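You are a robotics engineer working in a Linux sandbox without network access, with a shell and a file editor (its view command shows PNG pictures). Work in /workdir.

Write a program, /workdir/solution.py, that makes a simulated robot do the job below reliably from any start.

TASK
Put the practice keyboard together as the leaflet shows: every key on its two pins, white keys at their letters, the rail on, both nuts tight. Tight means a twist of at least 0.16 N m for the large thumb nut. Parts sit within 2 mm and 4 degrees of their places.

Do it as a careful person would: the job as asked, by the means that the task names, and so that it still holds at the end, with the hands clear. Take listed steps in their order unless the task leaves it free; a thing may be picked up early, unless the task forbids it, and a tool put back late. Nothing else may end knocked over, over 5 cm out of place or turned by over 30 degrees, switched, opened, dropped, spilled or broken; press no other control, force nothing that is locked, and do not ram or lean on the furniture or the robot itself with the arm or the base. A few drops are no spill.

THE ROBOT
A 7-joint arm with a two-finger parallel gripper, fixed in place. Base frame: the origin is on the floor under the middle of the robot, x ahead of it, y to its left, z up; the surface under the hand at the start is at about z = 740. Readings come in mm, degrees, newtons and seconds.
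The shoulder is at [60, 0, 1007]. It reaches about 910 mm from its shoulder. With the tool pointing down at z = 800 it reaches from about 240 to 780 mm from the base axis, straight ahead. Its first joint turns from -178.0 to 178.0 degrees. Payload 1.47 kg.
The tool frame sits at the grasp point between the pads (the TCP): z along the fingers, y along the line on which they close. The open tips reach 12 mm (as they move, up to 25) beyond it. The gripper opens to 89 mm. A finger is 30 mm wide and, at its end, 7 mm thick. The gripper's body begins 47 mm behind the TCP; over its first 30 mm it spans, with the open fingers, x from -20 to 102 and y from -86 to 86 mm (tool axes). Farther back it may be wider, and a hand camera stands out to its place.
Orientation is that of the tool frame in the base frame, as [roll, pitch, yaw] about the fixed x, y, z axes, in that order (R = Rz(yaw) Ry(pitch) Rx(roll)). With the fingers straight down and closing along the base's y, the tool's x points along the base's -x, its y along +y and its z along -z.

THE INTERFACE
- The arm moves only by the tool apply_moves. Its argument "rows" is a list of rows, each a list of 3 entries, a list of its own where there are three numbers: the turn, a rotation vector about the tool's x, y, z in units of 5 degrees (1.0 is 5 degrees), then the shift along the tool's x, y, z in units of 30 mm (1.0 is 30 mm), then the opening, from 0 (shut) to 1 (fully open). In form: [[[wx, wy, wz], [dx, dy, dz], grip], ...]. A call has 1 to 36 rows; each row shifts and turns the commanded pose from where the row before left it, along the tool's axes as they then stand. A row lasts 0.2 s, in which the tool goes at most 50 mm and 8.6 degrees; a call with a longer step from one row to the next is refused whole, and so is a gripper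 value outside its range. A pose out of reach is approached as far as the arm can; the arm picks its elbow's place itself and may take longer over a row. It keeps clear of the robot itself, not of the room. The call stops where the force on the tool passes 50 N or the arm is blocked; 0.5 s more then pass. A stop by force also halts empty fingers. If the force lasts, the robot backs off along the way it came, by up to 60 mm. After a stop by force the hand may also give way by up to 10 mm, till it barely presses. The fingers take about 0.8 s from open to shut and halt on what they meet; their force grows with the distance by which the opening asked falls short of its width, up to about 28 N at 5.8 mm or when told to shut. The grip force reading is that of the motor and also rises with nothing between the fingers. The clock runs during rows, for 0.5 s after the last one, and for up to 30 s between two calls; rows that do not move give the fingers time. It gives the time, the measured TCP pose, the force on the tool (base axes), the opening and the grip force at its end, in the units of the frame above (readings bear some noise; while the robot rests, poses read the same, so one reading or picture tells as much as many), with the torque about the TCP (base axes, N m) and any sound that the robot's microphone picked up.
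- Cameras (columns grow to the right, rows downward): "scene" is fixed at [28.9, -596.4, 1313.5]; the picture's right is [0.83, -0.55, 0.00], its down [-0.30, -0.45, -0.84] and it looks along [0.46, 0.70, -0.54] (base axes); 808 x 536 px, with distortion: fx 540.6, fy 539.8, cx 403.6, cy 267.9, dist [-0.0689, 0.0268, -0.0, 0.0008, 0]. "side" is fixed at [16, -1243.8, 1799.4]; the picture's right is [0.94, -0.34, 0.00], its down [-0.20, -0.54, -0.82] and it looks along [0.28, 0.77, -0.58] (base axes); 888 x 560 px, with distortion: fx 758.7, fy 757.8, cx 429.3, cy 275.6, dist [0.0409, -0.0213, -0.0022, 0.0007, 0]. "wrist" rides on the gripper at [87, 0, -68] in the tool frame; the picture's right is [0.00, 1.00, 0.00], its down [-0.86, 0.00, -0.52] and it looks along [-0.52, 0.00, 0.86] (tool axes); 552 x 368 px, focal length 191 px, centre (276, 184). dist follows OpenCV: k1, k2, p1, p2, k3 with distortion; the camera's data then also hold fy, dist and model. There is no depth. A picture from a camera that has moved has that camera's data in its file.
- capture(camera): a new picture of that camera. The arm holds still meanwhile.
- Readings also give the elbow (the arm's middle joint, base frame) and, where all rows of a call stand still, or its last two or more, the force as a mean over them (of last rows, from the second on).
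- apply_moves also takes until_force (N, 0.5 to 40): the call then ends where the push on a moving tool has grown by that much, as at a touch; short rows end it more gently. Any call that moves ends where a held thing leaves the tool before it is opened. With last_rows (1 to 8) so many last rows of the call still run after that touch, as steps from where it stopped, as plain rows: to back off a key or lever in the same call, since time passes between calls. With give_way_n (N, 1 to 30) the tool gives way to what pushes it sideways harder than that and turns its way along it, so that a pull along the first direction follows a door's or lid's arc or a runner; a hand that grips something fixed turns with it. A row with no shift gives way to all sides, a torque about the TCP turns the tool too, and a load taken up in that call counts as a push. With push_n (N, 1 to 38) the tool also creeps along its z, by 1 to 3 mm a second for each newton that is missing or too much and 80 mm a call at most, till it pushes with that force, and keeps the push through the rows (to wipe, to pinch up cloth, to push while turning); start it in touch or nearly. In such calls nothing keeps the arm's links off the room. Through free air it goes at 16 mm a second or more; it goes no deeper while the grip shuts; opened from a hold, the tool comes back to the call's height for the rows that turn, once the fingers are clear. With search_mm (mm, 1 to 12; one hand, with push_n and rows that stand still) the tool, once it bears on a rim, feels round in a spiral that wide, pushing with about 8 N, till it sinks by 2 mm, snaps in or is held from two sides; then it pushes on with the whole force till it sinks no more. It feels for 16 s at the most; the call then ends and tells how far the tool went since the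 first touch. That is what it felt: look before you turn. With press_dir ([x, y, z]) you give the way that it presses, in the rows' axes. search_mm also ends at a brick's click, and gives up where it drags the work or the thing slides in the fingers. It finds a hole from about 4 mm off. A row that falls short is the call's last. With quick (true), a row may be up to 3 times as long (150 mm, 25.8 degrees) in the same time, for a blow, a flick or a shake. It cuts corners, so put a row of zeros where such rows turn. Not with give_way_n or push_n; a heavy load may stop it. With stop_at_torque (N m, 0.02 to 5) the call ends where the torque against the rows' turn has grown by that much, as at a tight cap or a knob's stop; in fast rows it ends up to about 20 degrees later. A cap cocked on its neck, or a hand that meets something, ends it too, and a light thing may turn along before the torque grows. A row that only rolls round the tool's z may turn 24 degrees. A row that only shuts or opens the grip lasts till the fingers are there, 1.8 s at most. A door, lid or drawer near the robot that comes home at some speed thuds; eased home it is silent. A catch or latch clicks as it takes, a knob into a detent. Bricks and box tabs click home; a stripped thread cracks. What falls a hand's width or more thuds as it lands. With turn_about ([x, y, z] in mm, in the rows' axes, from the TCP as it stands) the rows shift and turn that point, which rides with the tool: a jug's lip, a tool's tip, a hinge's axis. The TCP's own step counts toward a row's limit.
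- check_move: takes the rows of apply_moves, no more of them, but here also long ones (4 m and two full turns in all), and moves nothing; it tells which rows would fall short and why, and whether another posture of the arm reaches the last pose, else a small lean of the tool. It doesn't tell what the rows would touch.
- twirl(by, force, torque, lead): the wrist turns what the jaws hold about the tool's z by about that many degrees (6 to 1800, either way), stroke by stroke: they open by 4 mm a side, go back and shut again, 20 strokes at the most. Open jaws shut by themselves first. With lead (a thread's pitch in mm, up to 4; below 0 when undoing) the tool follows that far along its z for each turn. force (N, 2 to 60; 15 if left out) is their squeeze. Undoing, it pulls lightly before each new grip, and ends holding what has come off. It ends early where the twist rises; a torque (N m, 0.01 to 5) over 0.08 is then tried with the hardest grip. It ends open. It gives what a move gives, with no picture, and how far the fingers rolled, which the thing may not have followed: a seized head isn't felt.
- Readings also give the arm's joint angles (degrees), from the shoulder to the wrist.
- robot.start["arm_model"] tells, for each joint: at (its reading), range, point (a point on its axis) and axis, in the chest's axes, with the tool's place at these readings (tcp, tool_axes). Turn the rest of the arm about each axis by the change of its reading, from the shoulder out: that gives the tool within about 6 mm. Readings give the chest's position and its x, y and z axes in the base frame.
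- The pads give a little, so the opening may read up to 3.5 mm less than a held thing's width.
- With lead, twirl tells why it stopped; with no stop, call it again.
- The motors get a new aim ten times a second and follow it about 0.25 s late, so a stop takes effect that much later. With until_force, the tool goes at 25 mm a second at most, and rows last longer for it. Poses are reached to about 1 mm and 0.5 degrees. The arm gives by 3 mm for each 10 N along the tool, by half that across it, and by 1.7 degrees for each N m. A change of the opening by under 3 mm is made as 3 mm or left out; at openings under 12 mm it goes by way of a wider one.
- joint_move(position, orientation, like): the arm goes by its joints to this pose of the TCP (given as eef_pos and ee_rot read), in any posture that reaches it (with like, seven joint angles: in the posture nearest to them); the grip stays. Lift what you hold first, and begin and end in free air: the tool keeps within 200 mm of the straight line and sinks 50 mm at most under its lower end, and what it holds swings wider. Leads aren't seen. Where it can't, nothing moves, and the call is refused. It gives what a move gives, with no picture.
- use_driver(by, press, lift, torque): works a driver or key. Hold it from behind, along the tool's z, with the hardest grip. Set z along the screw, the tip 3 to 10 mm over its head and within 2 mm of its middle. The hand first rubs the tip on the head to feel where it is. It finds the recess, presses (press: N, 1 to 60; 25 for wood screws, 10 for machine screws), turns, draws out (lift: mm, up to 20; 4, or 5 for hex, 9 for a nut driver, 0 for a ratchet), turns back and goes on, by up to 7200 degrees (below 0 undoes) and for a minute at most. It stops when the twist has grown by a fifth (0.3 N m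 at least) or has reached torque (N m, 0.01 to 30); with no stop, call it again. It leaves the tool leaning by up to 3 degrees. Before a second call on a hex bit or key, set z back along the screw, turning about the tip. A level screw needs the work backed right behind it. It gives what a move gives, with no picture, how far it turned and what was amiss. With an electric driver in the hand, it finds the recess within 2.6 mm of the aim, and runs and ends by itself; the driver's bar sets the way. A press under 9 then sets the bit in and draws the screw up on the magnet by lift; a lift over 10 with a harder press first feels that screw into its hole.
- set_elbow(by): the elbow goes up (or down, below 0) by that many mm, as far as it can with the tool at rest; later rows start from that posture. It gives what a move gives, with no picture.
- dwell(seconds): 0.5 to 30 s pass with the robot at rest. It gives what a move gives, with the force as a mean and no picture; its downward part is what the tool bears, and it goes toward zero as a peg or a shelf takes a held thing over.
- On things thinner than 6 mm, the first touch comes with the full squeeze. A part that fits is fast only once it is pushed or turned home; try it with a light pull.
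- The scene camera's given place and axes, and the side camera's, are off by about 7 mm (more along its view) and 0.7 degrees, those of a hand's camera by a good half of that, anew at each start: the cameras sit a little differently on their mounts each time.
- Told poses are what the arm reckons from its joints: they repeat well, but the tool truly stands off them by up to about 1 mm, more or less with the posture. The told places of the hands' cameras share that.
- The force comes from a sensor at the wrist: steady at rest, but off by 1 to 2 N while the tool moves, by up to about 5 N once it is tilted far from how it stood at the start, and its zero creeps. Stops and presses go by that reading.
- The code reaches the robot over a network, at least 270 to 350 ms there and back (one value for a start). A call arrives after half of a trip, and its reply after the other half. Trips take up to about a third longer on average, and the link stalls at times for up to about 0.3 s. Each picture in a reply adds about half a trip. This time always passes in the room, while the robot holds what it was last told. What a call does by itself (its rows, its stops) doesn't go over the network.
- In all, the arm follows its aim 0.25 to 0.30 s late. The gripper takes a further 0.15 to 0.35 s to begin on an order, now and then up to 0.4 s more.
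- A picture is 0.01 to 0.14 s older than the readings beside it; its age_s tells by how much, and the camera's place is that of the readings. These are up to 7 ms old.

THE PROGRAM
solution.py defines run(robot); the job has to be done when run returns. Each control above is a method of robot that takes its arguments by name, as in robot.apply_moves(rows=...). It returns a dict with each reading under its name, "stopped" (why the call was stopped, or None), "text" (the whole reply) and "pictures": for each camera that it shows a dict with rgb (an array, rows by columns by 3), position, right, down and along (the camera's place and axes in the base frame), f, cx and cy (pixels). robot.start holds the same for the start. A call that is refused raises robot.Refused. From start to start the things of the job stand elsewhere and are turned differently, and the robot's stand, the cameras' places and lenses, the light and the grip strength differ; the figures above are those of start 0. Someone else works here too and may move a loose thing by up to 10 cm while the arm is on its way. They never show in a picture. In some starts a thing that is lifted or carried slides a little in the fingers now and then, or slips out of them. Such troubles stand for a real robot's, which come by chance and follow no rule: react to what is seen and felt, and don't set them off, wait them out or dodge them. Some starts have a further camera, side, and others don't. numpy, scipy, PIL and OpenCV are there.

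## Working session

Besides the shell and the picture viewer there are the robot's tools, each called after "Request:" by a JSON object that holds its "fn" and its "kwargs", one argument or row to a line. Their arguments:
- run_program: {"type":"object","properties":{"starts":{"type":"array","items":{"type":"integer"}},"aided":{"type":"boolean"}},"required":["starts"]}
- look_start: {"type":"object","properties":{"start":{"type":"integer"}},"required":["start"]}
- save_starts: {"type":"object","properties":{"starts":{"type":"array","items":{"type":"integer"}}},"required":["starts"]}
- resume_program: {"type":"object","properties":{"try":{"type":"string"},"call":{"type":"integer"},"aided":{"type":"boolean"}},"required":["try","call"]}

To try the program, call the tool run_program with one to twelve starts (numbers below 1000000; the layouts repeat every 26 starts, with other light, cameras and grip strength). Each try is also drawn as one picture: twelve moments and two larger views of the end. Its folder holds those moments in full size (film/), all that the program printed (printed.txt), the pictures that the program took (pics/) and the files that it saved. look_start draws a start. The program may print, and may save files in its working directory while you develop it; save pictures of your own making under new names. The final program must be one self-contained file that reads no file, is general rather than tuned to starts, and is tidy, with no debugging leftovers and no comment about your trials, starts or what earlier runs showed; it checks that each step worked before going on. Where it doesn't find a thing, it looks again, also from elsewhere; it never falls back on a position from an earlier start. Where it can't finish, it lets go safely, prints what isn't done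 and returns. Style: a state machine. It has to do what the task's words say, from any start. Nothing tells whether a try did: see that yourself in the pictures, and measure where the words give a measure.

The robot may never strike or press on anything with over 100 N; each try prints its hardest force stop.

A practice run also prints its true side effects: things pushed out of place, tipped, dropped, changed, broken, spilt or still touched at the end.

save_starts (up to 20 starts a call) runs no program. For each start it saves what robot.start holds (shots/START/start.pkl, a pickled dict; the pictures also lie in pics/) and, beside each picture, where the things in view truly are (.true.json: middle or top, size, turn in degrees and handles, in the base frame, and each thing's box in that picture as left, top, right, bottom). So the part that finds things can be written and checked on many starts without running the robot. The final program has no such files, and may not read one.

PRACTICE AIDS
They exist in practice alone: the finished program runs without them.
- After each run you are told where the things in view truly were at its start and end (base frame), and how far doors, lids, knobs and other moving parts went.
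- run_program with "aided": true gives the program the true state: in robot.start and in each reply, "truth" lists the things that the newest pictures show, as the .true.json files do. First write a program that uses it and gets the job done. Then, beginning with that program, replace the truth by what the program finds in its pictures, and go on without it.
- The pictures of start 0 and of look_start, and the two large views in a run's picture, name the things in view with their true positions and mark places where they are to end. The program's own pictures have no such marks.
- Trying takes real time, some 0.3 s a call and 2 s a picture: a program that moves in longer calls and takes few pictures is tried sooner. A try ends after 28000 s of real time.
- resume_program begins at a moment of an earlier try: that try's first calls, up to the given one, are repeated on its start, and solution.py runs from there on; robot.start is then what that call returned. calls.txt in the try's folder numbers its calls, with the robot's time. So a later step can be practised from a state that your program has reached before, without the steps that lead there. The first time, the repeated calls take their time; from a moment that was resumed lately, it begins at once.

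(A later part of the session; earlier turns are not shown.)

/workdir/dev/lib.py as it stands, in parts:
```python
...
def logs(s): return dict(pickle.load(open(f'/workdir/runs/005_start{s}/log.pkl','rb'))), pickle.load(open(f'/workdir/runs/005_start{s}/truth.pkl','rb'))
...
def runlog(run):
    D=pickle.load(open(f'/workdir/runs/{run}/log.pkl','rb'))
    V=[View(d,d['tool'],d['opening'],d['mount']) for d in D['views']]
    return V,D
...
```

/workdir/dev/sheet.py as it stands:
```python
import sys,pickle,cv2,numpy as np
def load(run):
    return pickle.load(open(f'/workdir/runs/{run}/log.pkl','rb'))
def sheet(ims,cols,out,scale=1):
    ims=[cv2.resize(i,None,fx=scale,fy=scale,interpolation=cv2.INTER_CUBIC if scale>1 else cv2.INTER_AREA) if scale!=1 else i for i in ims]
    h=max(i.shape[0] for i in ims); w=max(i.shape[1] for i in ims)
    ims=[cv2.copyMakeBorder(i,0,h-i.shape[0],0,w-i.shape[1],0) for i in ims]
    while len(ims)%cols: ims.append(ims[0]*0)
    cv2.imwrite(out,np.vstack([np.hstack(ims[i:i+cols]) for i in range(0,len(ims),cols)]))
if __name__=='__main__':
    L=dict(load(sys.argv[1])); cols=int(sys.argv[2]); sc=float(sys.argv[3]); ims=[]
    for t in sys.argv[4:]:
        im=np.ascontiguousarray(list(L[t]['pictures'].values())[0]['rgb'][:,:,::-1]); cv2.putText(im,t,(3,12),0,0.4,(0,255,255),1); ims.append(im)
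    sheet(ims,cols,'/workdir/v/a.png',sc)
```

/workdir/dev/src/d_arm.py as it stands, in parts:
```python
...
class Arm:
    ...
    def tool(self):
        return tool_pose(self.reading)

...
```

Request:
{"fn": "run_program", "kwargs": {
  "starts": [10],
  "aided": true
}}

```text
start 10: the program ran to its end; ended at 95 s after 46 calls; force stops 0; side effects: none; picture: runs/007_start10/film.png
truly, at the start (base frame, mm): key frame middle [504.0, 110.0, 779.0], turned -90.0 degrees; white c key middle [491.0, -129.0, 753.0], turned -90.0 degrees; black key middle [501.0, 315.0, 755.0], turned -90.0 degrees; white d key middle [479.0, 541.0, 753.0], turned -92.0 degrees; black key middle [431.0, -330.0, 755.0], turned -85.0 degrees; white e key middle [477.0, 433.0, 753.0], turned -92.0 degrees; white f key middle [465.0, -258.0, 753.0], turned -92.0 degrees; black key middle [478.0, -30.0, 755.0], turned -88.0 degrees; white g key middle [467.0, 272.0, 753.0], turned -86.0 degrees; black key middle [439.0, -190.0, 755.0], turned -76.0 degrees; white a key middle [476.0, -79.0, 753.0], turned -88.0 degrees; black key middle [447.0, 486.0, 755.0], turned -91.0 degrees; white b key middle [476.0, 364.0, 753.0], turned -92.0 degrees; key stop rail middle [678.0, 386.0, 747.0], turned -92.0 degrees; large thumb nut middle [698.0, 0.0, 746.0], turned -121.0 degrees; large thumb nut middle [802.0, -38.0, 746.0], turned -95.0 degrees
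truly, at the end (base frame, mm): key frame middle [504.0, 110.0, 779.0], turned -90.0 degrees; white c key middle [491.0, -129.0, 753.0], turned -90.0 degrees; black key middle [501.0, 315.0, 755.0], turned -90.0 degrees; white d key middle [479.0, 541.0, 753.0], turned -92.0 degrees; black key middle [431.0, -330.0, 755.0], turned -85.0 degrees; white e key middle [477.0, 433.0, 753.0], turned -92.0 degrees; white f key middle [465.0, -258.0, 753.0], turned -92.0 degrees; black key middle [478.0, -30.0, 755.0], turned -88.0 degrees; white g key middle [467.0, 272.0, 753.0], turned -86.0 degrees; black key middle [439.0, -190.0, 755.0], turned -76.0 degrees; white a key middle [476.0, -79.0, 753.0], turned -88.0 degrees; black key middle [447.0, 486.0, 755.0], turned -91.0 degrees; white b key middle [476.0, 364.0, 753.0], turned -92.0 degrees; key stop rail middle [678.0, 386.0, 747.0], turned -92.0 degrees; large thumb nut middle [698.0, 0.0, 746.0], turned -121.0 degrees; large thumb nut middle [802.0, -38.0, 746.0], turned -95.0 degrees
, 0.4]
 loop0.1       [-0.06  0.85  0.01 -0.01  0.33 -0.31] [-25.9, 2.4, -4.9, 125.9, -0.3, 51.1, -0.1]
 loop0.2       [ 0.04 -0.15 -0.    0.09 -0.17  0.18] [-25.8, 2.8, -4.9, 125.4, -0.1, 51.8, 0.4]
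 loop1.0       [-0.32  0.14  0.2   0.11  0.19  0.15] [-25.9, 2.5, -5.0, 125.7, 0.5, 51.6, -0.2]
 loop1.1       [ 0.28  0.36 -0.5  -0.19 -0.21 -0.05] [-25.8, 2.8, -5.0, 125.2, 0.2, 52.2, -0.2]
 loop1.2       [-0.31 -0.81  0.3  -0.19 -0.21 -0.05] [-25.8, 2.7, -5.0, 125.4, 0.2, 52.1, -0.1]
 loop2.0       [-0.19 -0.01  0.3  -0.28 -0.21  0.21] [-25.7, 2.7, -5.0, 125.4, 0.2, 52.1, -0.1]
 loop2.1       [-0.33 -0.05 -0.6   0.32  0.29 -0.1 ] [-25.8, 2.3, -5.1, 125.8, 0.9, 51.6, -1.0]
 loop2.2       [ 0.44  0.08  0.1  -0.18  0.09 -0.09] [-25.7, 2.6, -5.0, 125.6, 0.4, 51.7, -0.5]
 loop3.0       [-0.33 -0.04  0.1   0.08 -0.29  0.02] [-25.7, 2.4, -5.1, 125.8, 0.3, 51.7, 0.1]
 loop3.1       [ 0.08  0.07  0.1  -0.02  0.21  0.02] [-25.6, 2.2, -5.1, 126.2, 0.2, 51.0, 0.2]
 loop3.2       [ 0.13  0.15  0.2  -0.02  0.21  0.02] [-25.6, 2.2, -5.1, 126.2, 0.2, 51.0, 0.2]
 loop4.0       [-0.35  0.07  0.5   0.13  0.04  0.25] [-25.5, 2.2, -5.0, 126.2, 0.3, 51.5, 0.3]
 loop4.1       [ 0.58 -0.13 -0.4  -0.27 -0.06 -0.25] [-25.3, 2.4, -5.0, 125.8, -0.3, 51.8, 0.4]
 loop4.2       [-0.57  0.09 -0.1   0.13  0.04 -0.25] [-25.4, 2.1, -5.1, 126.2, 0.3, 51.6, -0.2]
swing          [ 0.08  0.16 -0.3   0.1   0.1  -0.18] [-25.6, 2.7, -5.2, 125.5, 0.4, 51.8, -0.5]
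still          [ 0.12  0.02 -0.3   0.    0.1  -0.18] [-25.6, 2.7, -5.2, 125.5, 0.4, 51.7, -0.5]
descend        [ 0.03  0.07 -0.3   0.    0.1  -0.18] [-25.5, 3.1, -5.2, 125.8, 0.4, 51.0, -0.5]
descend        [ 0.21 -0.03  0.7   0.    0.1  -0.18] [-25.5, 3.7, -5.2, 126.2, 0.5, 50.0, -0.6]
descend        [-0.21 -0.14  0.2   0.    0.1  -0.18] [-25.5, 4.0, -5.2, 126.7, 0.5, 49.3, -0.6]
descend        [ 0.08  0.16 -0.3   0.1   0.2  -0.18] [-25.5, 4.5, -5.2, 126.9, 0.6, 48.5, -0.7]
descend        [-0.16 -0.05 -0.1   0.    0.1  -0.18] [-25.5, 4.9, -5.3, 127.3, 0.7, 47.7, -0.7]
descend        [-0.05  0.12  0.    0.    0.1  -0.18] [-25.5, 5.5, -5.3, 127.6, 0.8, 46.8, -0.8]
swing small    [-0.04 -0.27 -0.4  -0.11  0.11  0.12] [-25.4, 2.9, -5.4, 125.2, 1.0, 51.7, -0.5]
swing small    [ 0.68 -0.22  0.1   0.17 -0.03 -0.08] [-25.3, 3.1, -5.3, 124.9, 0.5, 52.5, -0.5]
swing small    [-0.13  0.22 -0.2  -0.03  0.09 -0.03] [-25.3, 2.7, -5.3, 125.5, 0.4, 51.8, -0.4]
swing small    [ 0.16 -0.2  -0.1   0.35 -0.12 -0.03] [-25.4, 2.8, -5.4, 125.3, 0.4, 51.8, -0.6]
```

```bash
head -20 /workdir/runs/007_start10/printed.txt | cut -c1-110; sed -n 28,60p /workdir/runs/006_start10/calls.txt | tr '\n' ';'
```

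```text
swing          [ 0.05 -0.29  0.    0.1  -0.1   0.02] [-26.8, 2.8, -3.9, 125.2, 0.3, 52.1, -0.2]
still          [ 0.26  0.05 -0.2   0.1  -0.1   0.12] [-26.8, 2.8, -4.0, 125.2, 0.3, 52.1, -0.2]
away           [-0.41  0.18 -0.1   0.1  -0.2  -0.28] [-50.2, 19.3, -15.3, 104.0, 6.0, 57.6, -27.5]
back smooth    [-0.28  0.14 -0.1  -0.1   0.2   0.32] [-28.9, 2.6, -1.8, 125.6, 0.0, 51.7, 0.3]
 wiggle        [-0.41  0.1  -0.5  -0.1   0.2   0.22] [-28.8, 2.5, -1.8, 125.6, 0.0, 51.7, 0.3]
away           [-0.12 -0.08  0.5   0.1   0.    0.02] [-8.2, 19.0, 11.9, 104.2, -4.5, 57.2, 26.2]
back smooth    [-0.04  0.34 -0.2   0.2  -0.   -0.18] [-26.3, 2.7, -4.6, 125.4, 0.5, 51.9, -0.6]
 wiggle        [ 0.36  0.23 -0.2   0.2  -0.   -0.18] [-26.3, 2.8, -4.6, 125.3, 0.5, 51.9, -0.6]
away           [-0.28 -0.11 -0.1  -0.3   0.1  -0.15] [-43.3, 27.3, -8.6, 91.7, 4.2, 61.1, -15.7]
back smooth    [-0.67 -0.33  0.5  -0.1  -0.    0.12] [-28.8, 2.7, -1.9, 125.5, 0.0, 51.8, 0.1]
 wiggle        [ 0.15 -0.12  0.   -0.1  -0.    0.12] [-28.8, 2.7, -1.9, 125.4, 0.0, 51.9, 0.1]
away           [-0.38  0.28  0.4  -0.1  -0.1  -0.02] [-14.3, -6.1, 12.5, 135.3, 1.6, 50.8, 21.1]
back smooth    [-0.52  0.51  0.8   0.2   0.2  -0.18] [-26.2, 2.6, -4.6, 125.7, 0.5, 51.5, -0.6]
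 wiggle        [ 0.12  0.6  -0.4   0.2   0.2  -0.18] [-26.2, 2.6, -4.7, 125.6, 0.5, 51.7, -0.6]
grip           [ 0.07  0.52 -0.5   0.2   0.2  -0.18] [-26.2, 2.5, -4.6, 125.6, 0.5, 51.7, -0.6]
open           [ 0.12  0.6  -0.5   0.2   0.2  -0.18] [-26.2, 2.5, -4.6, 125.6, 0.5, 51.7, -0.6]
feel           [-0.04  0.34  0.2   0.2   0.2  -0.18] [-26.1, 5.4, -4.7, 127.7, 0.8, 46.7, -0.9]
back           [-0.59  0.2  -0.3   0.2   0.3  -0.18] [-26.0, 2.5, -4.8, 125.7, 0.5, 51.6, -0.6]
 loop0.0       [-0.25 -0.44  0.1   0.09 -0.17  0.18] [-25.8, 2.7, -4.8, 125.4, -0.1, 51.8, 0.4]
 loop0.1       [-0.06  0.85  0.01 -0.01  0.33 -0.31] [-25.9, 2.4, -4.9, 125.9, -0.3, 51.1, -0.1]
28 72.0 s apply_moves;29 72.3 s capture;30 73.8 s apply_moves;31 75.6 s apply_moves;32 77.1 s apply_moves;33 78.5 s apply_moves;34 78.9 s capture;35 82.1 s apply_moves;36 82.5 s capture;37 85.0 s apply_moves;38 85.4 s capture;39 89.0 s apply_moves;40 90.6 s apply_moves;41 94.7 s apply_moves;42 95.0 s capture;43 96.5 s apply_moves;44 98.3 s apply_moves;45 99.8 s apply_moves;46 101.3 s apply_moves;47 101.6 s capture;48 105.8 s apply_moves;49 106.2 s capture;50 108.6 s apply_moves;51 108.9 s capture;52 112.4 s apply_moves;53 114.2 s apply_moves;54 119.5 s apply_moves;55 119.8 s capture;56 121.3 s apply_moves;57 124.0 s apply_moves;58 125.7 s apply_moves;59 127.1 s apply_moves;60 127.4 s capture;
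```

```bash
cd /workdir/dev; python - <<'E'
from lib import *
for run in ('006_start10','006_start16'):
    V,D=runlog(run); P=np.array([v.tool[:3,3] for v in V[:32]]); E=np.array([Rotation.from_matrix(v.tool[:3,:3]).as_euler('xyz',degrees=True) for v in V[:32]])
    for name,A,qs in(('pos',P,(0.5,1,2)),('rot',E,(.25,.5,.573,1))):
        for q in qs: z=np.exp(2j*np.pi*A/q).mean(0); print(run,name,q,np.abs(z),np.angle(z)/2/np.pi*q)
for s in (2,7):
    L,T=logs(s); print(np.array([d['eef_pos']+d['ee_rot'] for d in L.values()]))
E
```

```text
006_start10 pos 0.5 [0.16 0.18 0.21] [-0.04  0.07 -0.21]
006_start10 pos 1 [0.04 0.03 0.24] [-0.16 -0.24 -0.32]
006_start10 pos 2 [0.08 0.05 0.53] [ 0.46 -0.08 -0.27]
006_start10 rot 0.25 [0.3  0.21 0.16] [-0.07 -0.12 -0.11]
006_start10 rot 0.5 [0.4  0.28 0.42] [-0.05  0.04 -0.07]
006_start10 rot 0.573 [0.74 0.31 0.51] [ 0.01 -0.02 -0.12]
006_start10 rot 1 [0.73 0.53 0.29] [-0.02  0.08  0.43]
006_start16 pos 0.5 [0.07 0.07 0.14] [-0.21 -0.11 -0.12]
006_start16 pos 1 [0.11 0.23 0.1 ] [-0.49  0.42  0.18]
006_start16 pos 2 [0.2  0.27 0.08] [ 0.5   0.24 -0.07]
006_start16 rot 0.25 [0.2  0.16 0.23] [0.04 0.11 0.07]
006_start16 rot 0.5 [0.16 0.31 0.24] [-0.07 -0.14  0.03]
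006_start16 rot 0.573 [0.61 0.08 0.22] [-0.03 -0.26 -0.02]
006_start16 rot 1 [0.6  0.47 0.18] [-0.04 -0.05  0.26]
[[ 377.   209.7 1080.1  179.8  -27.9   33.6]
 [ 359.2  449.4  939.9 -179.8  -19.9   42. ]
 [ 344.1  435.6  869.6 -179.8    0.1   42.1]
 [ 343.8  436.1  870.   180.     0.3  131.9]
 [ 344.4  435.8  870.3 -179.8    0.   -48.2]
 [ 506.3  285.7  960.  -179.9  -24.    41.9]
 [ 626.7  151.9  960.  -179.8  -24.    41.9]
 [ 211.7  612.8  959.8  179.9  -23.9   42.1]
 [  91.   746.5  960.   179.9  -23.9   42.2]
 [ 252.5  678.3  869.6 -179.8  -24.9   74. ]
 [  89.9  625.8  824.6 -180.     0.2   44.8]
 [ 193.4  585.   825.3 -180.     0.2   44.8]
 [ 542.7  407.   870.2 -179.8  -24.9   40.1]]
[[ 422.9  112.4 1079.8  180.   -28.1   17.4]
 [ 284.4  396.7  939.8 -180.   -19.9   48.2]
 [ 270.7  382.1  869.7  180.     0.2   47.8]
 [ 270.7  381.8  869.9 -179.9    0.2  138. ]
 [ 270.7  381.7  869.7  180.     0.2  -42. ]
 [ 447.3  250.3  960.2 -179.9  -24.    47.8]
 [ 581.2  129.5  959.9 -179.9  -23.9   47.9]
 [ 120.1  544.1  960.1 -179.8  -24.    47.9]
 [ -13.5  664.9  960.1 -179.8  -24.    47.9]
 [ 286.2  577.3  869.9  180.   -25.2   68.4]
 [  55.4  599.8  825.1 -179.9    0.    48.9]
 [  75.7  497.3  825.2 -180.     0.    45.8]
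 [ 460.1  406.4  869.8 -179.9  -25.    45.4]]
```

```bash
cd /workdir/dev && ls -la . src && cat mk.sh && cat src/a_geometry.py src/b_models.py
```

```text
.:
total 41712
drwxr-xr-x 3 agent agent     4096 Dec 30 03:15 .
drwxr-xr-x 9 agent agent     4096 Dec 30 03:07 ..
-rw-r--r-- 1 agent agent     2883 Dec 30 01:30 ba.py
-rw-r--r-- 1 agent agent     2270 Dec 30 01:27 base.py
-rw-r--r-- 1 agent agent     4010 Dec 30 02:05 cal.pkl
-rw-r--r-- 1 agent agent 28050618 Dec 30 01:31 cams0.pkl
-rw-r--r-- 1 agent agent 13415620 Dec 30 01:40 cams_frame.pkl
-rw-r--r-- 1 agent agent  1054992 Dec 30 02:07 col.pkl
-rw-r--r-- 1 agent agent      548 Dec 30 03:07 dbg.py
-rw-r--r-- 1 agent agent     4733 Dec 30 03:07 e1.py
-rw-r--r-- 1 agent agent     1408 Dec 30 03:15 e2.py
-rw-r--r-- 1 agent agent     2646 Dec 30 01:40 efit.py
-rw-r--r-- 1 agent agent     1528 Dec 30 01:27 ex1.py
-rw-r--r-- 1 agent agent     2094 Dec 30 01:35 ex2.py
-rw-r--r-- 1 agent agent     2294 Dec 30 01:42 ex3.py
-rw-r--r-- 1 agent agent     1657 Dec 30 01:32 geo.py
-rw-r--r-- 1 agent agent     1471 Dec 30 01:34 kin.py
-rw-r--r-- 1 agent agent    23984 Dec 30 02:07 kp.pkl
-rw-r--r-- 1 agent agent      946 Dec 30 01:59 lay.py
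-rw-r--r-- 1 agent agent     1891 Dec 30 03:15 lib.py
-rw-r--r-- 1 agent agent     3389 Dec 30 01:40 m1.py
-rw-r--r-- 1 agent agent     3470 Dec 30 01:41 m2.py
-rwxr-xr-x 1 agent agent      143 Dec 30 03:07 mk.sh
-rw-r--r-- 1 agent agent      894 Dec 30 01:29 sheet.py
drwxr-xr-x 2 agent agent     4096 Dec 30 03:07 src
-rw-r--r-- 1 agent agent     1581 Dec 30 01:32 t1.py
-rw-r--r-- 1 agent agent      762 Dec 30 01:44 t10.py
-rw-r--r-- 1 agent agent      601 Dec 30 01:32 t2.py
-rw-r--r-- 1 agent agent     1518 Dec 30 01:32 t3.py
-rw-r--r-- 1 agent agent      702 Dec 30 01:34 t4.py
-rw-r--r-- 1 agent agent      903 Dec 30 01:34 t5.py
-rw-r--r-- 1 agent agent      363 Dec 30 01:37 t6.py
-rw-r--r-- 1 agent agent      753 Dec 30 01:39 t7.py
-rw-r--r-- 1 agent agent      953 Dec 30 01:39 t8.py
-rw-r--r-- 1 agent agent      399 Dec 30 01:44 t9.py
-rw-r--r-- 1 agent agent      792 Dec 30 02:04 u1.py
-rw-r--r-- 1 agent agent     1481 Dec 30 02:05 u2.py
-rw-r--r-- 1 agent agent     1161 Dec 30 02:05 u3.py
-rw-r--r-- 1 agent agent      269 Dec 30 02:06 u4.py
-rw-r--r-- 1 agent agent     3394 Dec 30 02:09 u5.py
-rw-r--r-- 1 agent agent      961 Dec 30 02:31 u6.py
-rw-r--r-- 1 agent agent     1503 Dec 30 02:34 u7.py

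src:
total 44
drwxr-xr-x 2 agent agent  4096 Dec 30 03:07 .
drwxr-xr-x 3 agent agent  4096 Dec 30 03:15 ..
-rw-r--r-- 1 agent agent  2123 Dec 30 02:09 a_geometry.py
-rw-r--r-- 1 agent agent  7614 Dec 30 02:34 b_models.py
-rw-r--r-- 1 agent agent 13946 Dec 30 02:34 c_view.py
-rw-r--r-- 1 agent agent  6051 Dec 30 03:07 d_arm.py
#!/bin/bash
cd /workdir/dev; cat src/*.py "$@" > /workdir/solution.py; python -m py_compile /workdir/solution.py && wc -l /workdir/solution.py
"""Puts the practice keyboard together: black keys, white keys, the stop rail and the two thumb nuts.

Everything is found with the wrist camera. Parts are spotted by their colours and then measured by fitting
the edges of a model to the picture. Lengths are in mm and angles in degrees; poses are 4 x 4 matrices.
"""
import math
from dataclasses import dataclass
from functools import cached_property

import cv2
import numpy as np
from scipy.optimize import linear_sum_assignment
from scipy.spatial.transform import Rotation

# ---------------------------------------------------------------------------------------------- geometry

X, Y, Z = np.eye(3)
TABLE_Z = 740.0


def pose(position=(0, 0, 0), axes=np.eye(3)):
    result = np.eye(4)
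    result[:3, :3], result[:3, 3] = axes, position
    return result


def shift(x=0.0, y=0.0, z=0.0):
    return pose((x, y, z))


def turn(axis, degrees):
    return pose(axes=Rotation.from_rotvec(np.multiply(axis, degrees), degrees=True).as_matrix())


def twist(step):
    """The pose for a shift and a rotation vector, given as six numbers."""
    return pose(step[:3], Rotation.from_rotvec(step[3:], degrees=True).as_matrix())


def between(a, b):
    """The shift and the rotation vector that lead from pose a to pose b, in a's axes."""
    step = inverse(a) @ b
    return np.r_[step[:3, 3], Rotation.from_matrix(step[:3, :3]).as_rotvec(degrees=True)]


def inverse(p):
    return pose(-p[:3, :3].T @ p[:3, 3], p[:3, :3].T)


def place(p, points):
    return np.asarray(points, float) @ p[:3, :3].T + p[:3, 3]


def heading(p):
    return math.degrees(math.atan2(p[1, 0], p[0, 0]))


def lean(p):
    return math.degrees(math.acos(min(1.0, abs(p[2, 2]))))


def wrap(degrees):
    return (degrees + 180) % 360 - 180


def on_table(x, y, degrees=0.0):
    return shift(x, y, TABLE_Z) @ turn(Z, degrees)


def raised(p, height):
    return shift(z=height) @ p


def grid(xs, ys, zs):
    return np.array([(x, y, z) for x in np.atleast_1d(xs) for y in np.atleast_1d(ys) for z in np.atleast_1d(zs)], float)


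def corners(box):
    return grid(*zip(*box))


DOWN = turn(X, 180)


# ------------------------------------------------------------------------------------------------ models
# In the frame and in a key, x runs from the front to the back, y to the left and z up from the underside.
# A key's origin lies under its balance hole. The rail lies along its own x.

RED, GREEN, BLUE = np.eye(3)
GREY = np.ones(3) / 3
ALWAYS, FACING, OUTLINE = 0, 1, -1
TABLE, WOOD, SHADE, IVORY, BLACK, LEAD, MAHOGANY, FELT, BRASS = (1 << bit for bit in range(9))


@dataclass(eq=False)
class Model:
    """edges: rows of point, tangent, outward normal, the colour in which the inside is brighter, and when it shows.
    patches: groups of points, each with the colours expected there; a search starts from the first point.
    boxes: the solid, each box as its lowest and highest corner. turns: the headings that look different."""
    edges: np.ndarray
    patches: list
    boxes: list
    turns: float = 360.0

    @cached_property
    def core(self):
        """Points along the middle of the boxes."""
        return np.vstack([grid(np.arange(low[0], high[0], 8), (low[1] + high[1]) / 2, (low[2] + high[2]) / 2)
                          for low, high in self.boxes])


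def line(a, b, outward, colour, count, shows=ALWAYS):
    a, b = np.array(a, float), np.array(b, float)
    points = a + np.outer((np.arange(count) + 0.5) / count, b - a)
    return np.c_[points, np.tile(np.r_[(b - a) / np.linalg.norm(b - a), outward, colour, shows], (count, 1))]


def ring(centre, radius, colour, count=12, shows=ALWAYS):
    angles = (np.arange(count) + 0.5) * 2 * np.pi / count
    outward = np.c_[np.cos(angles), np.sin(angles), np.zeros(count)]
    return np.c_[centre + radius * outward, np.cross(Z, outward), outward, np.tile(np.r_[colour, shows], (count, 1))]


def sides(front, back, half, z, colour, count, middle=0.0, shows=ALWAYS):
    return np.vstack([line((front, middle + s * half, z), (back, middle + s * half, z), s * Y, colour, count, shows)
                      for s in (1, -1)])


def across(x, half, z, outward, colour, count, middle=0.0, shows=ALWAYS):
    return line((x, middle - half, z), (x, middle + half, z), outward * X, colour, count, shows)


@dataclass(frozen=True)
class Seat:
    """Where a key belongs: its balance pin, and its front pin."""
    letter: str
    x: float
    y: float
    front_x: float
    front_y: float


SHARP = "black"
BLACK_SEATS = [Seat(SHARP, 27.5, y, -66.5, y) for y in (61.1, 32.9, -8.39, -35.25, -62.11)]
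WHITE_SEATS = [Seat(letter, 11.5, y, -110.5, 70.5 - 23.5 * i)
               for i, (letter, y) in enumerate(zip("CDEFGAB", (75.2, 47.0, 18.8, 5.04, -21.82, -48.68, -75.54)))]
HEAD_OFFSET = {seat.letter: seat.front_y - seat.y for seat in WHITE_SEATS}
LETTER_HUE = dict(C=(-8, 21), D=(26, 12), E=(54, 15), F=(128, 38), G=(191, 22), A=(230, 16), B=(280, 32))
DISC_X = -123.6
KEY_WIDTH = 12.2
KEY_REST = 29.5
PIN_TOP, FRONT_PIN_TOP = 60.0, 40.0
CHEEK_TOP = 51.8
STUD_X, STUD_Y, STUD_TOP = -11.6, 96.1, 78.0
RAIL_LENGTH, RAIL_WIDTH, RAIL_HEIGHT = 216.0, 15.0, 14.0
NUT_RADIUS, NUT_HEIGHT = 12.5, 12.0


def frame_model():
    seats = BLACK_SEATS + WHITE_SEATS
    edges = [ring((s.front_x, s.front_y, 19.86), 6.07, -RED) for s in seats]
    edges += [ring((s.x, s.y, 28.03), 5.05, -GREEN) for s in seats]
    for front, back, z in ((-124.2, -53.1, 17.8), (1.5, 37.1, 26.3)):
        edges += [across(front, 75, z, -1, GREEN, 24), across(back, 75, z, 1, GREEN, 24)]
    edges += [across(135.7, 75, 26.4, 1, GREEN - RED, 24), across(-146.5, 75, 34, -1, RED - BLUE, 24, shows=OUTLINE)]
    edges.append(sides(-138, 138, 107.6, CHEEK_TOP, RED - BLUE, 40, shows=OUTLINE))
    for s in (1, -1):
        edges += [across(end * 146.6, 8, CHEEK_TOP, end, RED - BLUE, 6, s * 96, OUTLINE) for end in (1, -1)]
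    row = np.linspace(-60, 60, 7)
    patches = [(grid(122, np.roll(row, 4), 27), FELT), (grid(-89, row, 18), WOOD | IVORY | SHADE),
               (grid((-20, 70), row, 10), MAHOGANY | BLACK),
               (grid(np.linspace(-130, 130, 6), 96, CHEEK_TOP), MAHOGANY),
               (grid(np.linspace(-130, 130, 6), -96, CHEEK_TOP), MAHOGANY)]
    boxes = [((-146, 85, 0), (146, 107, 51)), ((-146, -107, 0), (146, -85, 51)),
             ((-146, -85, 0), (-140, 85, 33)), ((138, -85, 0), (146, 85, 33))]
    return Model(np.vstack(edges), patches, boxes)


def key_model(letter):
    half = KEY_WIDTH / 2
    lead, tail = (76.4, 110) if letter == SHARP else (92.5, 126)
    edges = [sides(17, lead - 4, half, 18, RED, 20), sides(-11, 11, half, 26.8, RED, 6),
             ring((0, 0, 26.8), 2.0, -RED), across(lead, 4, 18, -1, BLUE - RED, 8, shows=FACING),
             across(lead, 4, 23, -1, BLUE - RED, 8, shows=OUTLINE)]
    boxes = [((-12, -5.5, 0), (12, 5.5, 26)), ((lead + 1, -5, 0), (tail - 4, 5, 22))]
    patches = [(np.vstack([(40, 0, 18), grid(np.linspace(22, lead - 7, 5), (-2.5, 2.5), 18)]), WOOD),
               (grid(lead + np.array([4, 15, 26]), (-1.5, 1.5), 23), LEAD)]
    if letter == SHARP:
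        edges += [sides(-46, -17, half, 18, RED, 8), across(-50, 3.5, 18, 1, -RED, 8, shows=FACING),
                  across(-50, 3.5, 31, 1, -RED, 8, shows=OUTLINE)]
        boxes += [((-110, -5.5, 0), (tail, 5.5, 17)), ((-108, -4.5, 0), (-51, 4.5, 30))]
        patches += [(grid((-38, -29, -20), (-2, 2), 18), WOOD),
                    (grid((-54, -64, -75), (-1.5, 1.5), 31), BLACK | LEAD),
                    (grid((-86, -95, -104), (-1.5, 1.5), 31), BLACK | LEAD)]
    else:
        head = HEAD_OFFSET[letter]
        edges += [sides(-92, -34, half, 19.5, GREEN, 16), across(-32, 4, 19.5, 1, BLUE, 8),
                  sides(-143, -97, 11.2, 19.5, GREEN, 12, head), across(-144.5, 9, 19.5, -1, GREEN, 6, head),
                  ring((DISC_X, head, 19.5), 7.8, -1.5 * GREY)]
        boxes += [((-96, -5.5, 0), (tail, 5.5, 17)), ((-144, head - 10.5, 0), (-96, head + 10.5, 18.5))]
        patches += [(grid(np.linspace(-90, -36, 5), (-2.5, 2.5), 19.5), IVORY),
                    (grid((-141, -136, -108, -101), (head - 3, head + 3), 19.5), IVORY)]
    return Model(np.vstack(edges), patches, boxes)


def rail_model():
    end, half, top = RAIL_LENGTH / 2, RAIL_WIDTH / 2, RAIL_HEIGHT
    edges = [sides(2 - end, end - 2, half, top, RED - BLUE, 30, shows=OUTLINE)]
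    edges.append(sides(2 - end, end - 2, half, 0, RED - BLUE, 15, shows=FACING))
    for s in (1, -1):
        edges += [ring((s * STUD_Y, 0, top), 3.5, -2 * RED), across(s * end, 6, top, s, RED - BLUE, 5, shows=OUTLINE),
                  across(s * end, 6, 0, s, RED - BLUE, 5, shows=FACING)]
    patches = [(grid((0, -20, 20, -40, 40), (0, -3, 3), top), MAHOGANY)]
    patches += [(grid(s * np.array([60, 75, 88, 104]), (-3, 3), top), MAHOGANY) for s in (1, -1)]
    patches += [(grid(np.linspace(-95, 95, 8), s * 22, top / 2), TABLE | WOOD | IVORY) for s in (1, -1)]
    patches += [(grid(s * np.array([118, 124]), (-3, 3), top / 2), ~MAHOGANY) for s in (1, -1)]
    return Model(np.vstack(edges), patches, [((1 - end, 0.6 - half, 0.3), (end - 1, half - 0.6, top - 0.6))], 180.0)


def nut_model():
    top = (0, 0, NUT_HEIGHT)
    edges = [ring(top, NUT_RADIUS, RED - BLUE, 28, OUTLINE), ring((0, 0, 0), NUT_RADIUS, RED - BLUE, 14, FACING),
             ring(top, 2.9, -RED)]
    patches = [(ring(top, 8, RED)[:, :3], BRASS), (ring((0, 0, NUT_HEIGHT / 2), 22, RED)[:, :3], ~(BRASS | SHADE))]
    return Model(np.vstack(edges), patches, [((-8, -8, 0.5), (8, 8, NUT_HEIGHT - 0.5))], 1.0)


FRAME = frame_model()
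RAIL, NUT = "rail", "nut"
MODELS = {RAIL: rail_model(), NUT: nut_model(), **{letter: key_model(letter) for letter in [SHARP, *HEAD_OFFSET]}}
```

```bash
cd /workdir/dev && cat src/c_view.py
```

```text
# ------------------------------------------------------------------------------------------------ vision

NOMINAL_MOUNT = shift(86.54, 0, -67.8) @ turn(Y, -31.136) @ turn(Z, 90)


def hand_boxes(opening):
    """The fingers, their links and the gripper's body, in the tool's axes."""
    inner, tip = opening / 2, 25.5 - 13 * max(0.0, (opening - 30) / 59) ** 2
    right = [((-14, inner + 0.5, tip - 45), (14, inner + 8, tip)), ((-11, inner + 2, tip - 45), (11, inner + 15, tip - 10)),
             ((-14, inner + 3, tip - 60), (14, inner + 21, tip - 36)), ((-14, inner + 3, -60), (14, inner + 32, tip - 55)),
             ((-14, inner + 3, -70), (14, inner + 60, tip - 70))]
    left = [((x0, -y1, z0), (x1, -y0, z1)) for (x0, y0, z0), (x1, y1, z1) in right]
    return right + left + [((-40, -55, -80), (36, 55, -52))]


class View:
    """A picture of the wrist camera, with the pose of the tool and the camera's place on it."""

    def __init__(self, picture, tool, opening, mount):
        self.rgb = picture["rgb"].astype(np.float32)
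        self.focal, self.centre = picture["f"], np.array([picture["cx"], picture["cy"]]) - 0.5
        self.tool, self.opening, self.chances = tool, opening, {}
        self.remount(mount)

    def remount(self, mount):
        self.camera = self.tool @ mount
        self.eye = self.camera[:3, 3]
        self.clear = np.zeros(self.rgb.shape[:2], bool)
        self.clear[3:-3, 3:-3] = True
        self.clear &= ~self.silhouette(self.tool, hand_boxes(self.opening))

    @cached_property
    def colours(self):
        """For each pixel, the kinds of surface that it may show. The table, which is the bluest thing, sets the scale."""
        sample = self.rgb[self.clear & (self.rgb.sum(2) > 150)][::7] + 1
        blueness = np.log(sample[:, 2] / sample[:, 0])
        table = np.median(sample[np.abs(blueness - np.percentile(blueness, 95) + 0.06) < 0.1], axis=0)
        red, light, blue = np.log((self.rgb + 4) / (table + 3)).transpose(2, 0, 1)
        red, blue = red - light, blue - light
        kinds = {TABLE: (abs(red + 0.04) < 0.1) & (blue > -0.09) & (abs(light + 0.3) < 0.7),
                 WOOD: (abs(red - 0.27) < 0.14) & (abs(blue + 0.46) < 0.23) & (light > 0),
                 SHADE: (abs(red - 0.3) < 0.16) & (blue < -1.3 * red) & (light <= 0.1),
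                 IVORY: (abs(red - 0.11) < 0.1) & (blue > -0.26) & (light > 0.3),
                 BLACK: light < -1.0,
                 LEAD: (abs(red - 0.15) < 0.1) & (blue > -0.3) & (light < 0.25),
                 MAHOGANY: (red > 0.25) & (blue > -1.7 * red) & (light < 0),
                 FELT: (red < -0.22) & (blue < -0.3),
                 BRASS: (abs(red - 0.32) < 0.12) & (blue < -0.65) & (light > -0.5)}
        return sum(mask * kind for kind, mask in kinds.items()).astype(np.int16)

    def chance(self, kinds):
        """For each pixel: 1 where it shows one of these kinds of surface, 0 where not, and a half where it is hidden."""
        if kinds not in self.chances:
            self.chances[kinds] = np.where(self.clear, (self.colours & kinds) != 0, 0.5).astype(np.float32)
        return self.chances[kinds]

    def project(self, points):
        local = (points - self.eye) @ self.camera[:3, :3]
        return self.focal * local[..., :2] / np.maximum(local[..., 2:], 1.0) + self.centre

    def on_level(self, pixels, z):
        """The points at height z that show at these pixels."""
        rays = np.c_[(pixels - self.centre) / self.focal, np.ones(len(pixels))] @ self.camera[:3, :3].T
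        return self.eye + rays * ((z - self.eye[2]) / np.minimum(rays[:, 2], -1e-3))[:, None]

    def silhouette(self, at, boxes):
        mask = np.zeros(self.rgb.shape[:2], np.uint8)
        for box in boxes:
            cv2.fillConvexPoly(mask, cv2.convexHull(self.project(place(at, corners(box))).round().astype(np.int32)), 1)
        return mask > 0

    def lookup(self, image, points):
        """The values of an image that has the picture's size, where these points show."""
        pixels = self.project(points).round().astype(int)
        return image[np.clip(pixels[..., 1], 0, image.shape[0] - 1), np.clip(pixels[..., 0], 0, image.shape[1] - 1)]

    def sees(self, points, solids=()):
        """Which points are in the picture, and hidden neither by the hand nor by the (pose, model) pairs given."""
        seen = self.lookup(self.clear, points)
        for at, model in solids:
            local = place(inverse(at), points)
            rays = place(inverse(at), self.eye) - local
            rays[np.abs(rays) < 1e-9] = 1e-9
            for low, high in model.boxes:
                a, b = (low - local) / rays, (high - local) / rays
                enter, leave = np.minimum(a, b).max(1), np.maximum(a, b).min(1)
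                seen &= (leave <= np.maximum(enter, 0)) | (enter >= 1)
        return seen

    def find_edges(self, at, edges, reach, solids):
        """Looks for the edges across their expected places. Gives which are in view, which were found, where, and
        their normals in the picture."""
        points = place(at, edges[:, :3])
        tangent, outward = edges[:, 3:6] @ at[:3, :3].T, edges[:, 6:9] @ at[:3, :3].T
        facing = np.sign(((self.eye - points) * outward).sum(1))
        seen = self.sees(points, solids) & (edges[:, 12] * facing >= 0)
        pixels = self.project(points)
        along = self.project(points + 0.1 * tangent) - pixels
        along /= np.linalg.norm(along, axis=1, keepdims=True) + 1e-12
        normal = np.c_[-along[:, 1], along[:, 0]]
        normal *= np.sign(((self.project(points + 0.1 * outward) - pixels) * normal).sum(1, keepdims=True))
        steps = np.arange(-reach - 1.5, reach + 1.51, 0.25)
        probes = (pixels[:, None, None] + steps[:, None, None] * normal[:, None, None]
                  + np.array([[-1.0], [0.0], [1.0]]) * along[:, None, None]).reshape(len(edges), -1, 2).astype(np.float32)
        colours = cv2.remap(self.rgb, probes, None, cv2.INTER_LINEAR).reshape(len(edges), len(steps), 3, 3).mean(2)
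        profile = (colours * edges[:, None, 9:12]).sum(2)
        drop, steps = (profile[:, :-6] + profile[:, 1:-5] - profile[:, 5:-1] - profile[:, 6:]) / 2, steps[3:-3]
        best = np.argmax((drop * np.exp(-0.35 * (steps / reach) ** 2))[:, 1:-1], axis=1) + 1
        before, peak, after = (drop[np.arange(len(edges)), best + i] for i in (-1, 0, 1))
        offset = steps[best] + np.clip((before - after) / np.minimum(before - 2 * peak + after, -1e-6), -2, 2) / 8
        found = seen & (peak > 7) & (np.abs(offset) < reach)
        return seen, found, pixels + offset[:, None] * normal, normal


@dataclass
class Fit:
    at: np.ndarray
    mount: np.ndarray
    match: float
    count: int


def fit(views, model, at, spread, reaches=(4, 2.5, 1.5), solids=(), mount=None, mount_spread=(0,) * 6):
    """Moves a model from its expected pose till its edges lie on those in the views. spread tells how far it may
    be off along and about its own axes; the same goes for the camera's mount, if that is to be found as well."""
    spread = np.maximum(np.r_[spread, mount_spread], 1e-4)
    moved, errors, in_view = np.zeros(12), np.zeros(0), 0
    for reach in reaches:
        now = at @ twist(moved[:6])
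        found = [view.find_edges(now, model.edges, reach, [(now, model), *solids]) for view in views]
        in_view = sum(seen.sum() for seen, *_ in found)
        for _ in range(4):
            slopes, errors = [], []
            for view, (_, ok, target, normal) in zip(views, found):
                relative = inverse(view.camera) @ at @ twist(moved[:6])
                points, normal = model.edges[ok, :3], normal[ok]
                local = place(relative, points)
                ray = local[:, :2] / local[:, 2:]
                errors.append(((view.focal * ray + view.centre - target[ok]) * normal).sum(1))
                slope = np.c_[normal, -(normal * ray).sum(1)] * view.focal / local[:, 2:]
                own = slope @ relative[:3, :3]
                slopes.append(np.c_[own, np.radians(np.cross(points, own)), -slope, -np.radians(np.cross(local, slope))])
            slopes, errors = np.vstack(slopes), np.concatenate(errors)
            weights = 1 / (1 + (3 * errors / reach) ** 2) / 0.6 ** 2
            moved -= np.linalg.solve(slopes.T @ (slopes * weights[:, None]) + np.diag(spread ** -2),
                                     slopes.T @ (weights * errors) + moved / spread ** 2)
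            if mount is not None:
                for view in views:
                    view.remount(mount @ twist(moved[6:]))
    good = int((np.abs(errors) < 0.8).sum())
    return Fit(at @ twist(moved[:6]), None if mount is None else mount @ twist(moved[6:]), good / max(in_view, 1), good)


def colour_score(view, model, poses):
    """How well the colours fit the model at each of these poses, from 0 to 1."""
    shares = [view.lookup(view.chance(kinds), points @ poses[:, :3, :3].transpose(0, 2, 1) + poses[:, None, :3, 3]).mean(1)
              for points, kinds in model.patches]
    return (np.mean(shares, axis=0) + np.min(shares, axis=0)) / 2


def search(view, model, base=on_table(0, 0), least=0.66, most=14):
    """The poses at which the model may lie in the view, best first. base gives its height and which side is up."""
    anchor = place(base, model.patches[0][0][0])
    seeds = view.on_level(np.argwhere(view.chance(model.patches[0][1]) == 1)[:, ::-1], anchor[2])
    seeds = seeds[np.linalg.norm(seeds[:, :2] - view.eye[:2], axis=1) < 1.7 * (view.eye[2] - anchor[2])]
    seeds = np.unique((seeds * (1, 1, 0) / 3).round(), axis=0) * 3
    found = []
    for angle in np.arange(0, model.turns, 2.5):
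        turned, spots = turn(Z, angle) @ shift(-anchor[0], -anchor[1]) @ base, seeds
        for points, kinds in model.patches[::-1]:
            probes = place(turned, points[len(points) // 4::len(points) // 2])
            spots = spots[view.lookup(view.chance(kinds), probes + spots[:, None]).any(1)]
        found.append(np.tile(turned, (len(spots), 1, 1)))
        found[-1][:, :3, 3] += spots
    poses = np.concatenate(found)
    scores = colour_score(view, model, poses)
    best = []
    while len(best) < most and len(scores) and scores.max() >= least:
        top = poses[scores.argmax()]
        offsets = np.abs((poses[:, :3, 3] - top[:3, 3]) @ top[:3, :3])
        alike = (offsets < (24, 14, 14)).all(1) & (poses[:, :3, 0] @ top[:3, 0] > 0.95)
        ties = poses[alike & (scores > scores.max() - 0.03)]
        best.append(pose(ties[:, :3, 3].mean(0), Rotation.from_matrix(ties[:, :3, :3]).mean().as_matrix()))
        poses, scores = poses[~alike], scores[~alike]
    return best


def letter_misfit(view, at, letter, solids=()):
    """How far the hue of the disc on the key at this pose is from that letter's; 1 is still fine. None if hidden."""
    head = HEAD_OFFSET[letter]
    disc = place(at, np.vstack([ring((DISC_X, head, 19.5), radius, RED, 16)[:, :3] for radius in (3, 4.5, 6)]))
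    ivory = place(at, grid((-110, -106, -102), head + np.array([-4, 0, 4]), 19.5))
    disc, ivory = (view.lookup(view.rgb, points[view.sees(points, solids)]) for points in (disc, ivory))
    if len(disc) < 32 or len(ivory) < 5:
        return None
    tint = disc[np.argsort(disc.min(1))[:len(disc) // 3]].mean(0) / (np.median(ivory, axis=0) + 1)
    hue, saturation, _ = cv2.cvtColor(tint.astype(np.float32)[None, None], cv2.COLOR_RGB2HSV)[0, 0]
    return abs(wrap(hue - LETTER_HUE[letter][0])) / LETTER_HUE[letter][1] + 2 * (saturation < 0.1)


def read_letter(view, at, spread, solids):
    """Tries each white key at about this pose. Gives the letter that fits by its outline and hue, or None, and the fit."""
    fits = {letter: fit([view], MODELS[letter], at, spread, solids=solids) for letter in HEAD_OFFSET}
    order = sorted(fits, key=lambda letter: -fits[letter].match)
    for letter in order:
        misfit = letter_misfit(view, fits[letter].at, letter, solids)
        if misfit is not None and misfit < 1 and fits[letter].match > fits[order[0]].match - 0.04:
            return letter, fits[letter]
    return None, fits[order[0]]


@dataclass(eq=False)
class Part:
    """A loose part as last seen. A white key whose letter has not been read has no name."""
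    name: str
    at: np.ndarray
    trust: float = 0.0

    @property
    def model(self):
        return MODELS[self.name or "D"]

    @property
    def solid(self):
        return self.at, self.model

    def overlaps(self, other):
        return (distance_to(other.solid, place(self.at, self.model.core)) < 2).mean() > 0.25


def distance_to(solid, points):
    at, model = solid
    local = place(inverse(at), points)
    return np.min([np.linalg.norm(local - np.clip(local, low, high), axis=1) for low, high in model.boxes], axis=0)


def distinct(parts):
    """Of parts that take up the same room, only the most trusted one is real."""
    kept = []
    for part in sorted(parts, key=lambda p: -p.trust):
        if not any(part.overlaps(other) for other in kept):
            kept.append(part)
    return kept


def find_parts(view, frame):
    """The keys, the rail and the nuts that lie on the table in a view."""
    parts, solids = [], [(frame, FRAME)]
    for kind in (SHARP, "D", RAIL, NUT):
        spread = np.array([4, 3, 0, 0, 0, 3 * (kind != NUT)])
        for at in search(view, MODELS[kind]):
            if (np.abs(place(inverse(frame), at[:3, 3])[:2]) < (160, 110)).all():
                continue
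            if kind == "D":
                name, found = read_letter(view, at, spread, solids)
            else:
                name, found = kind, fit([view], MODELS[kind], at, spread, solids=solids)
            score = colour_score(view, MODELS[name or kind], found.at[None])[0]
            if score > 0.72 and found.match > 0.45:
                parts.append(Part(name, found.at, 2 * score + found.match + 0.3 * bool(name)))
    return distinct(parts)
```

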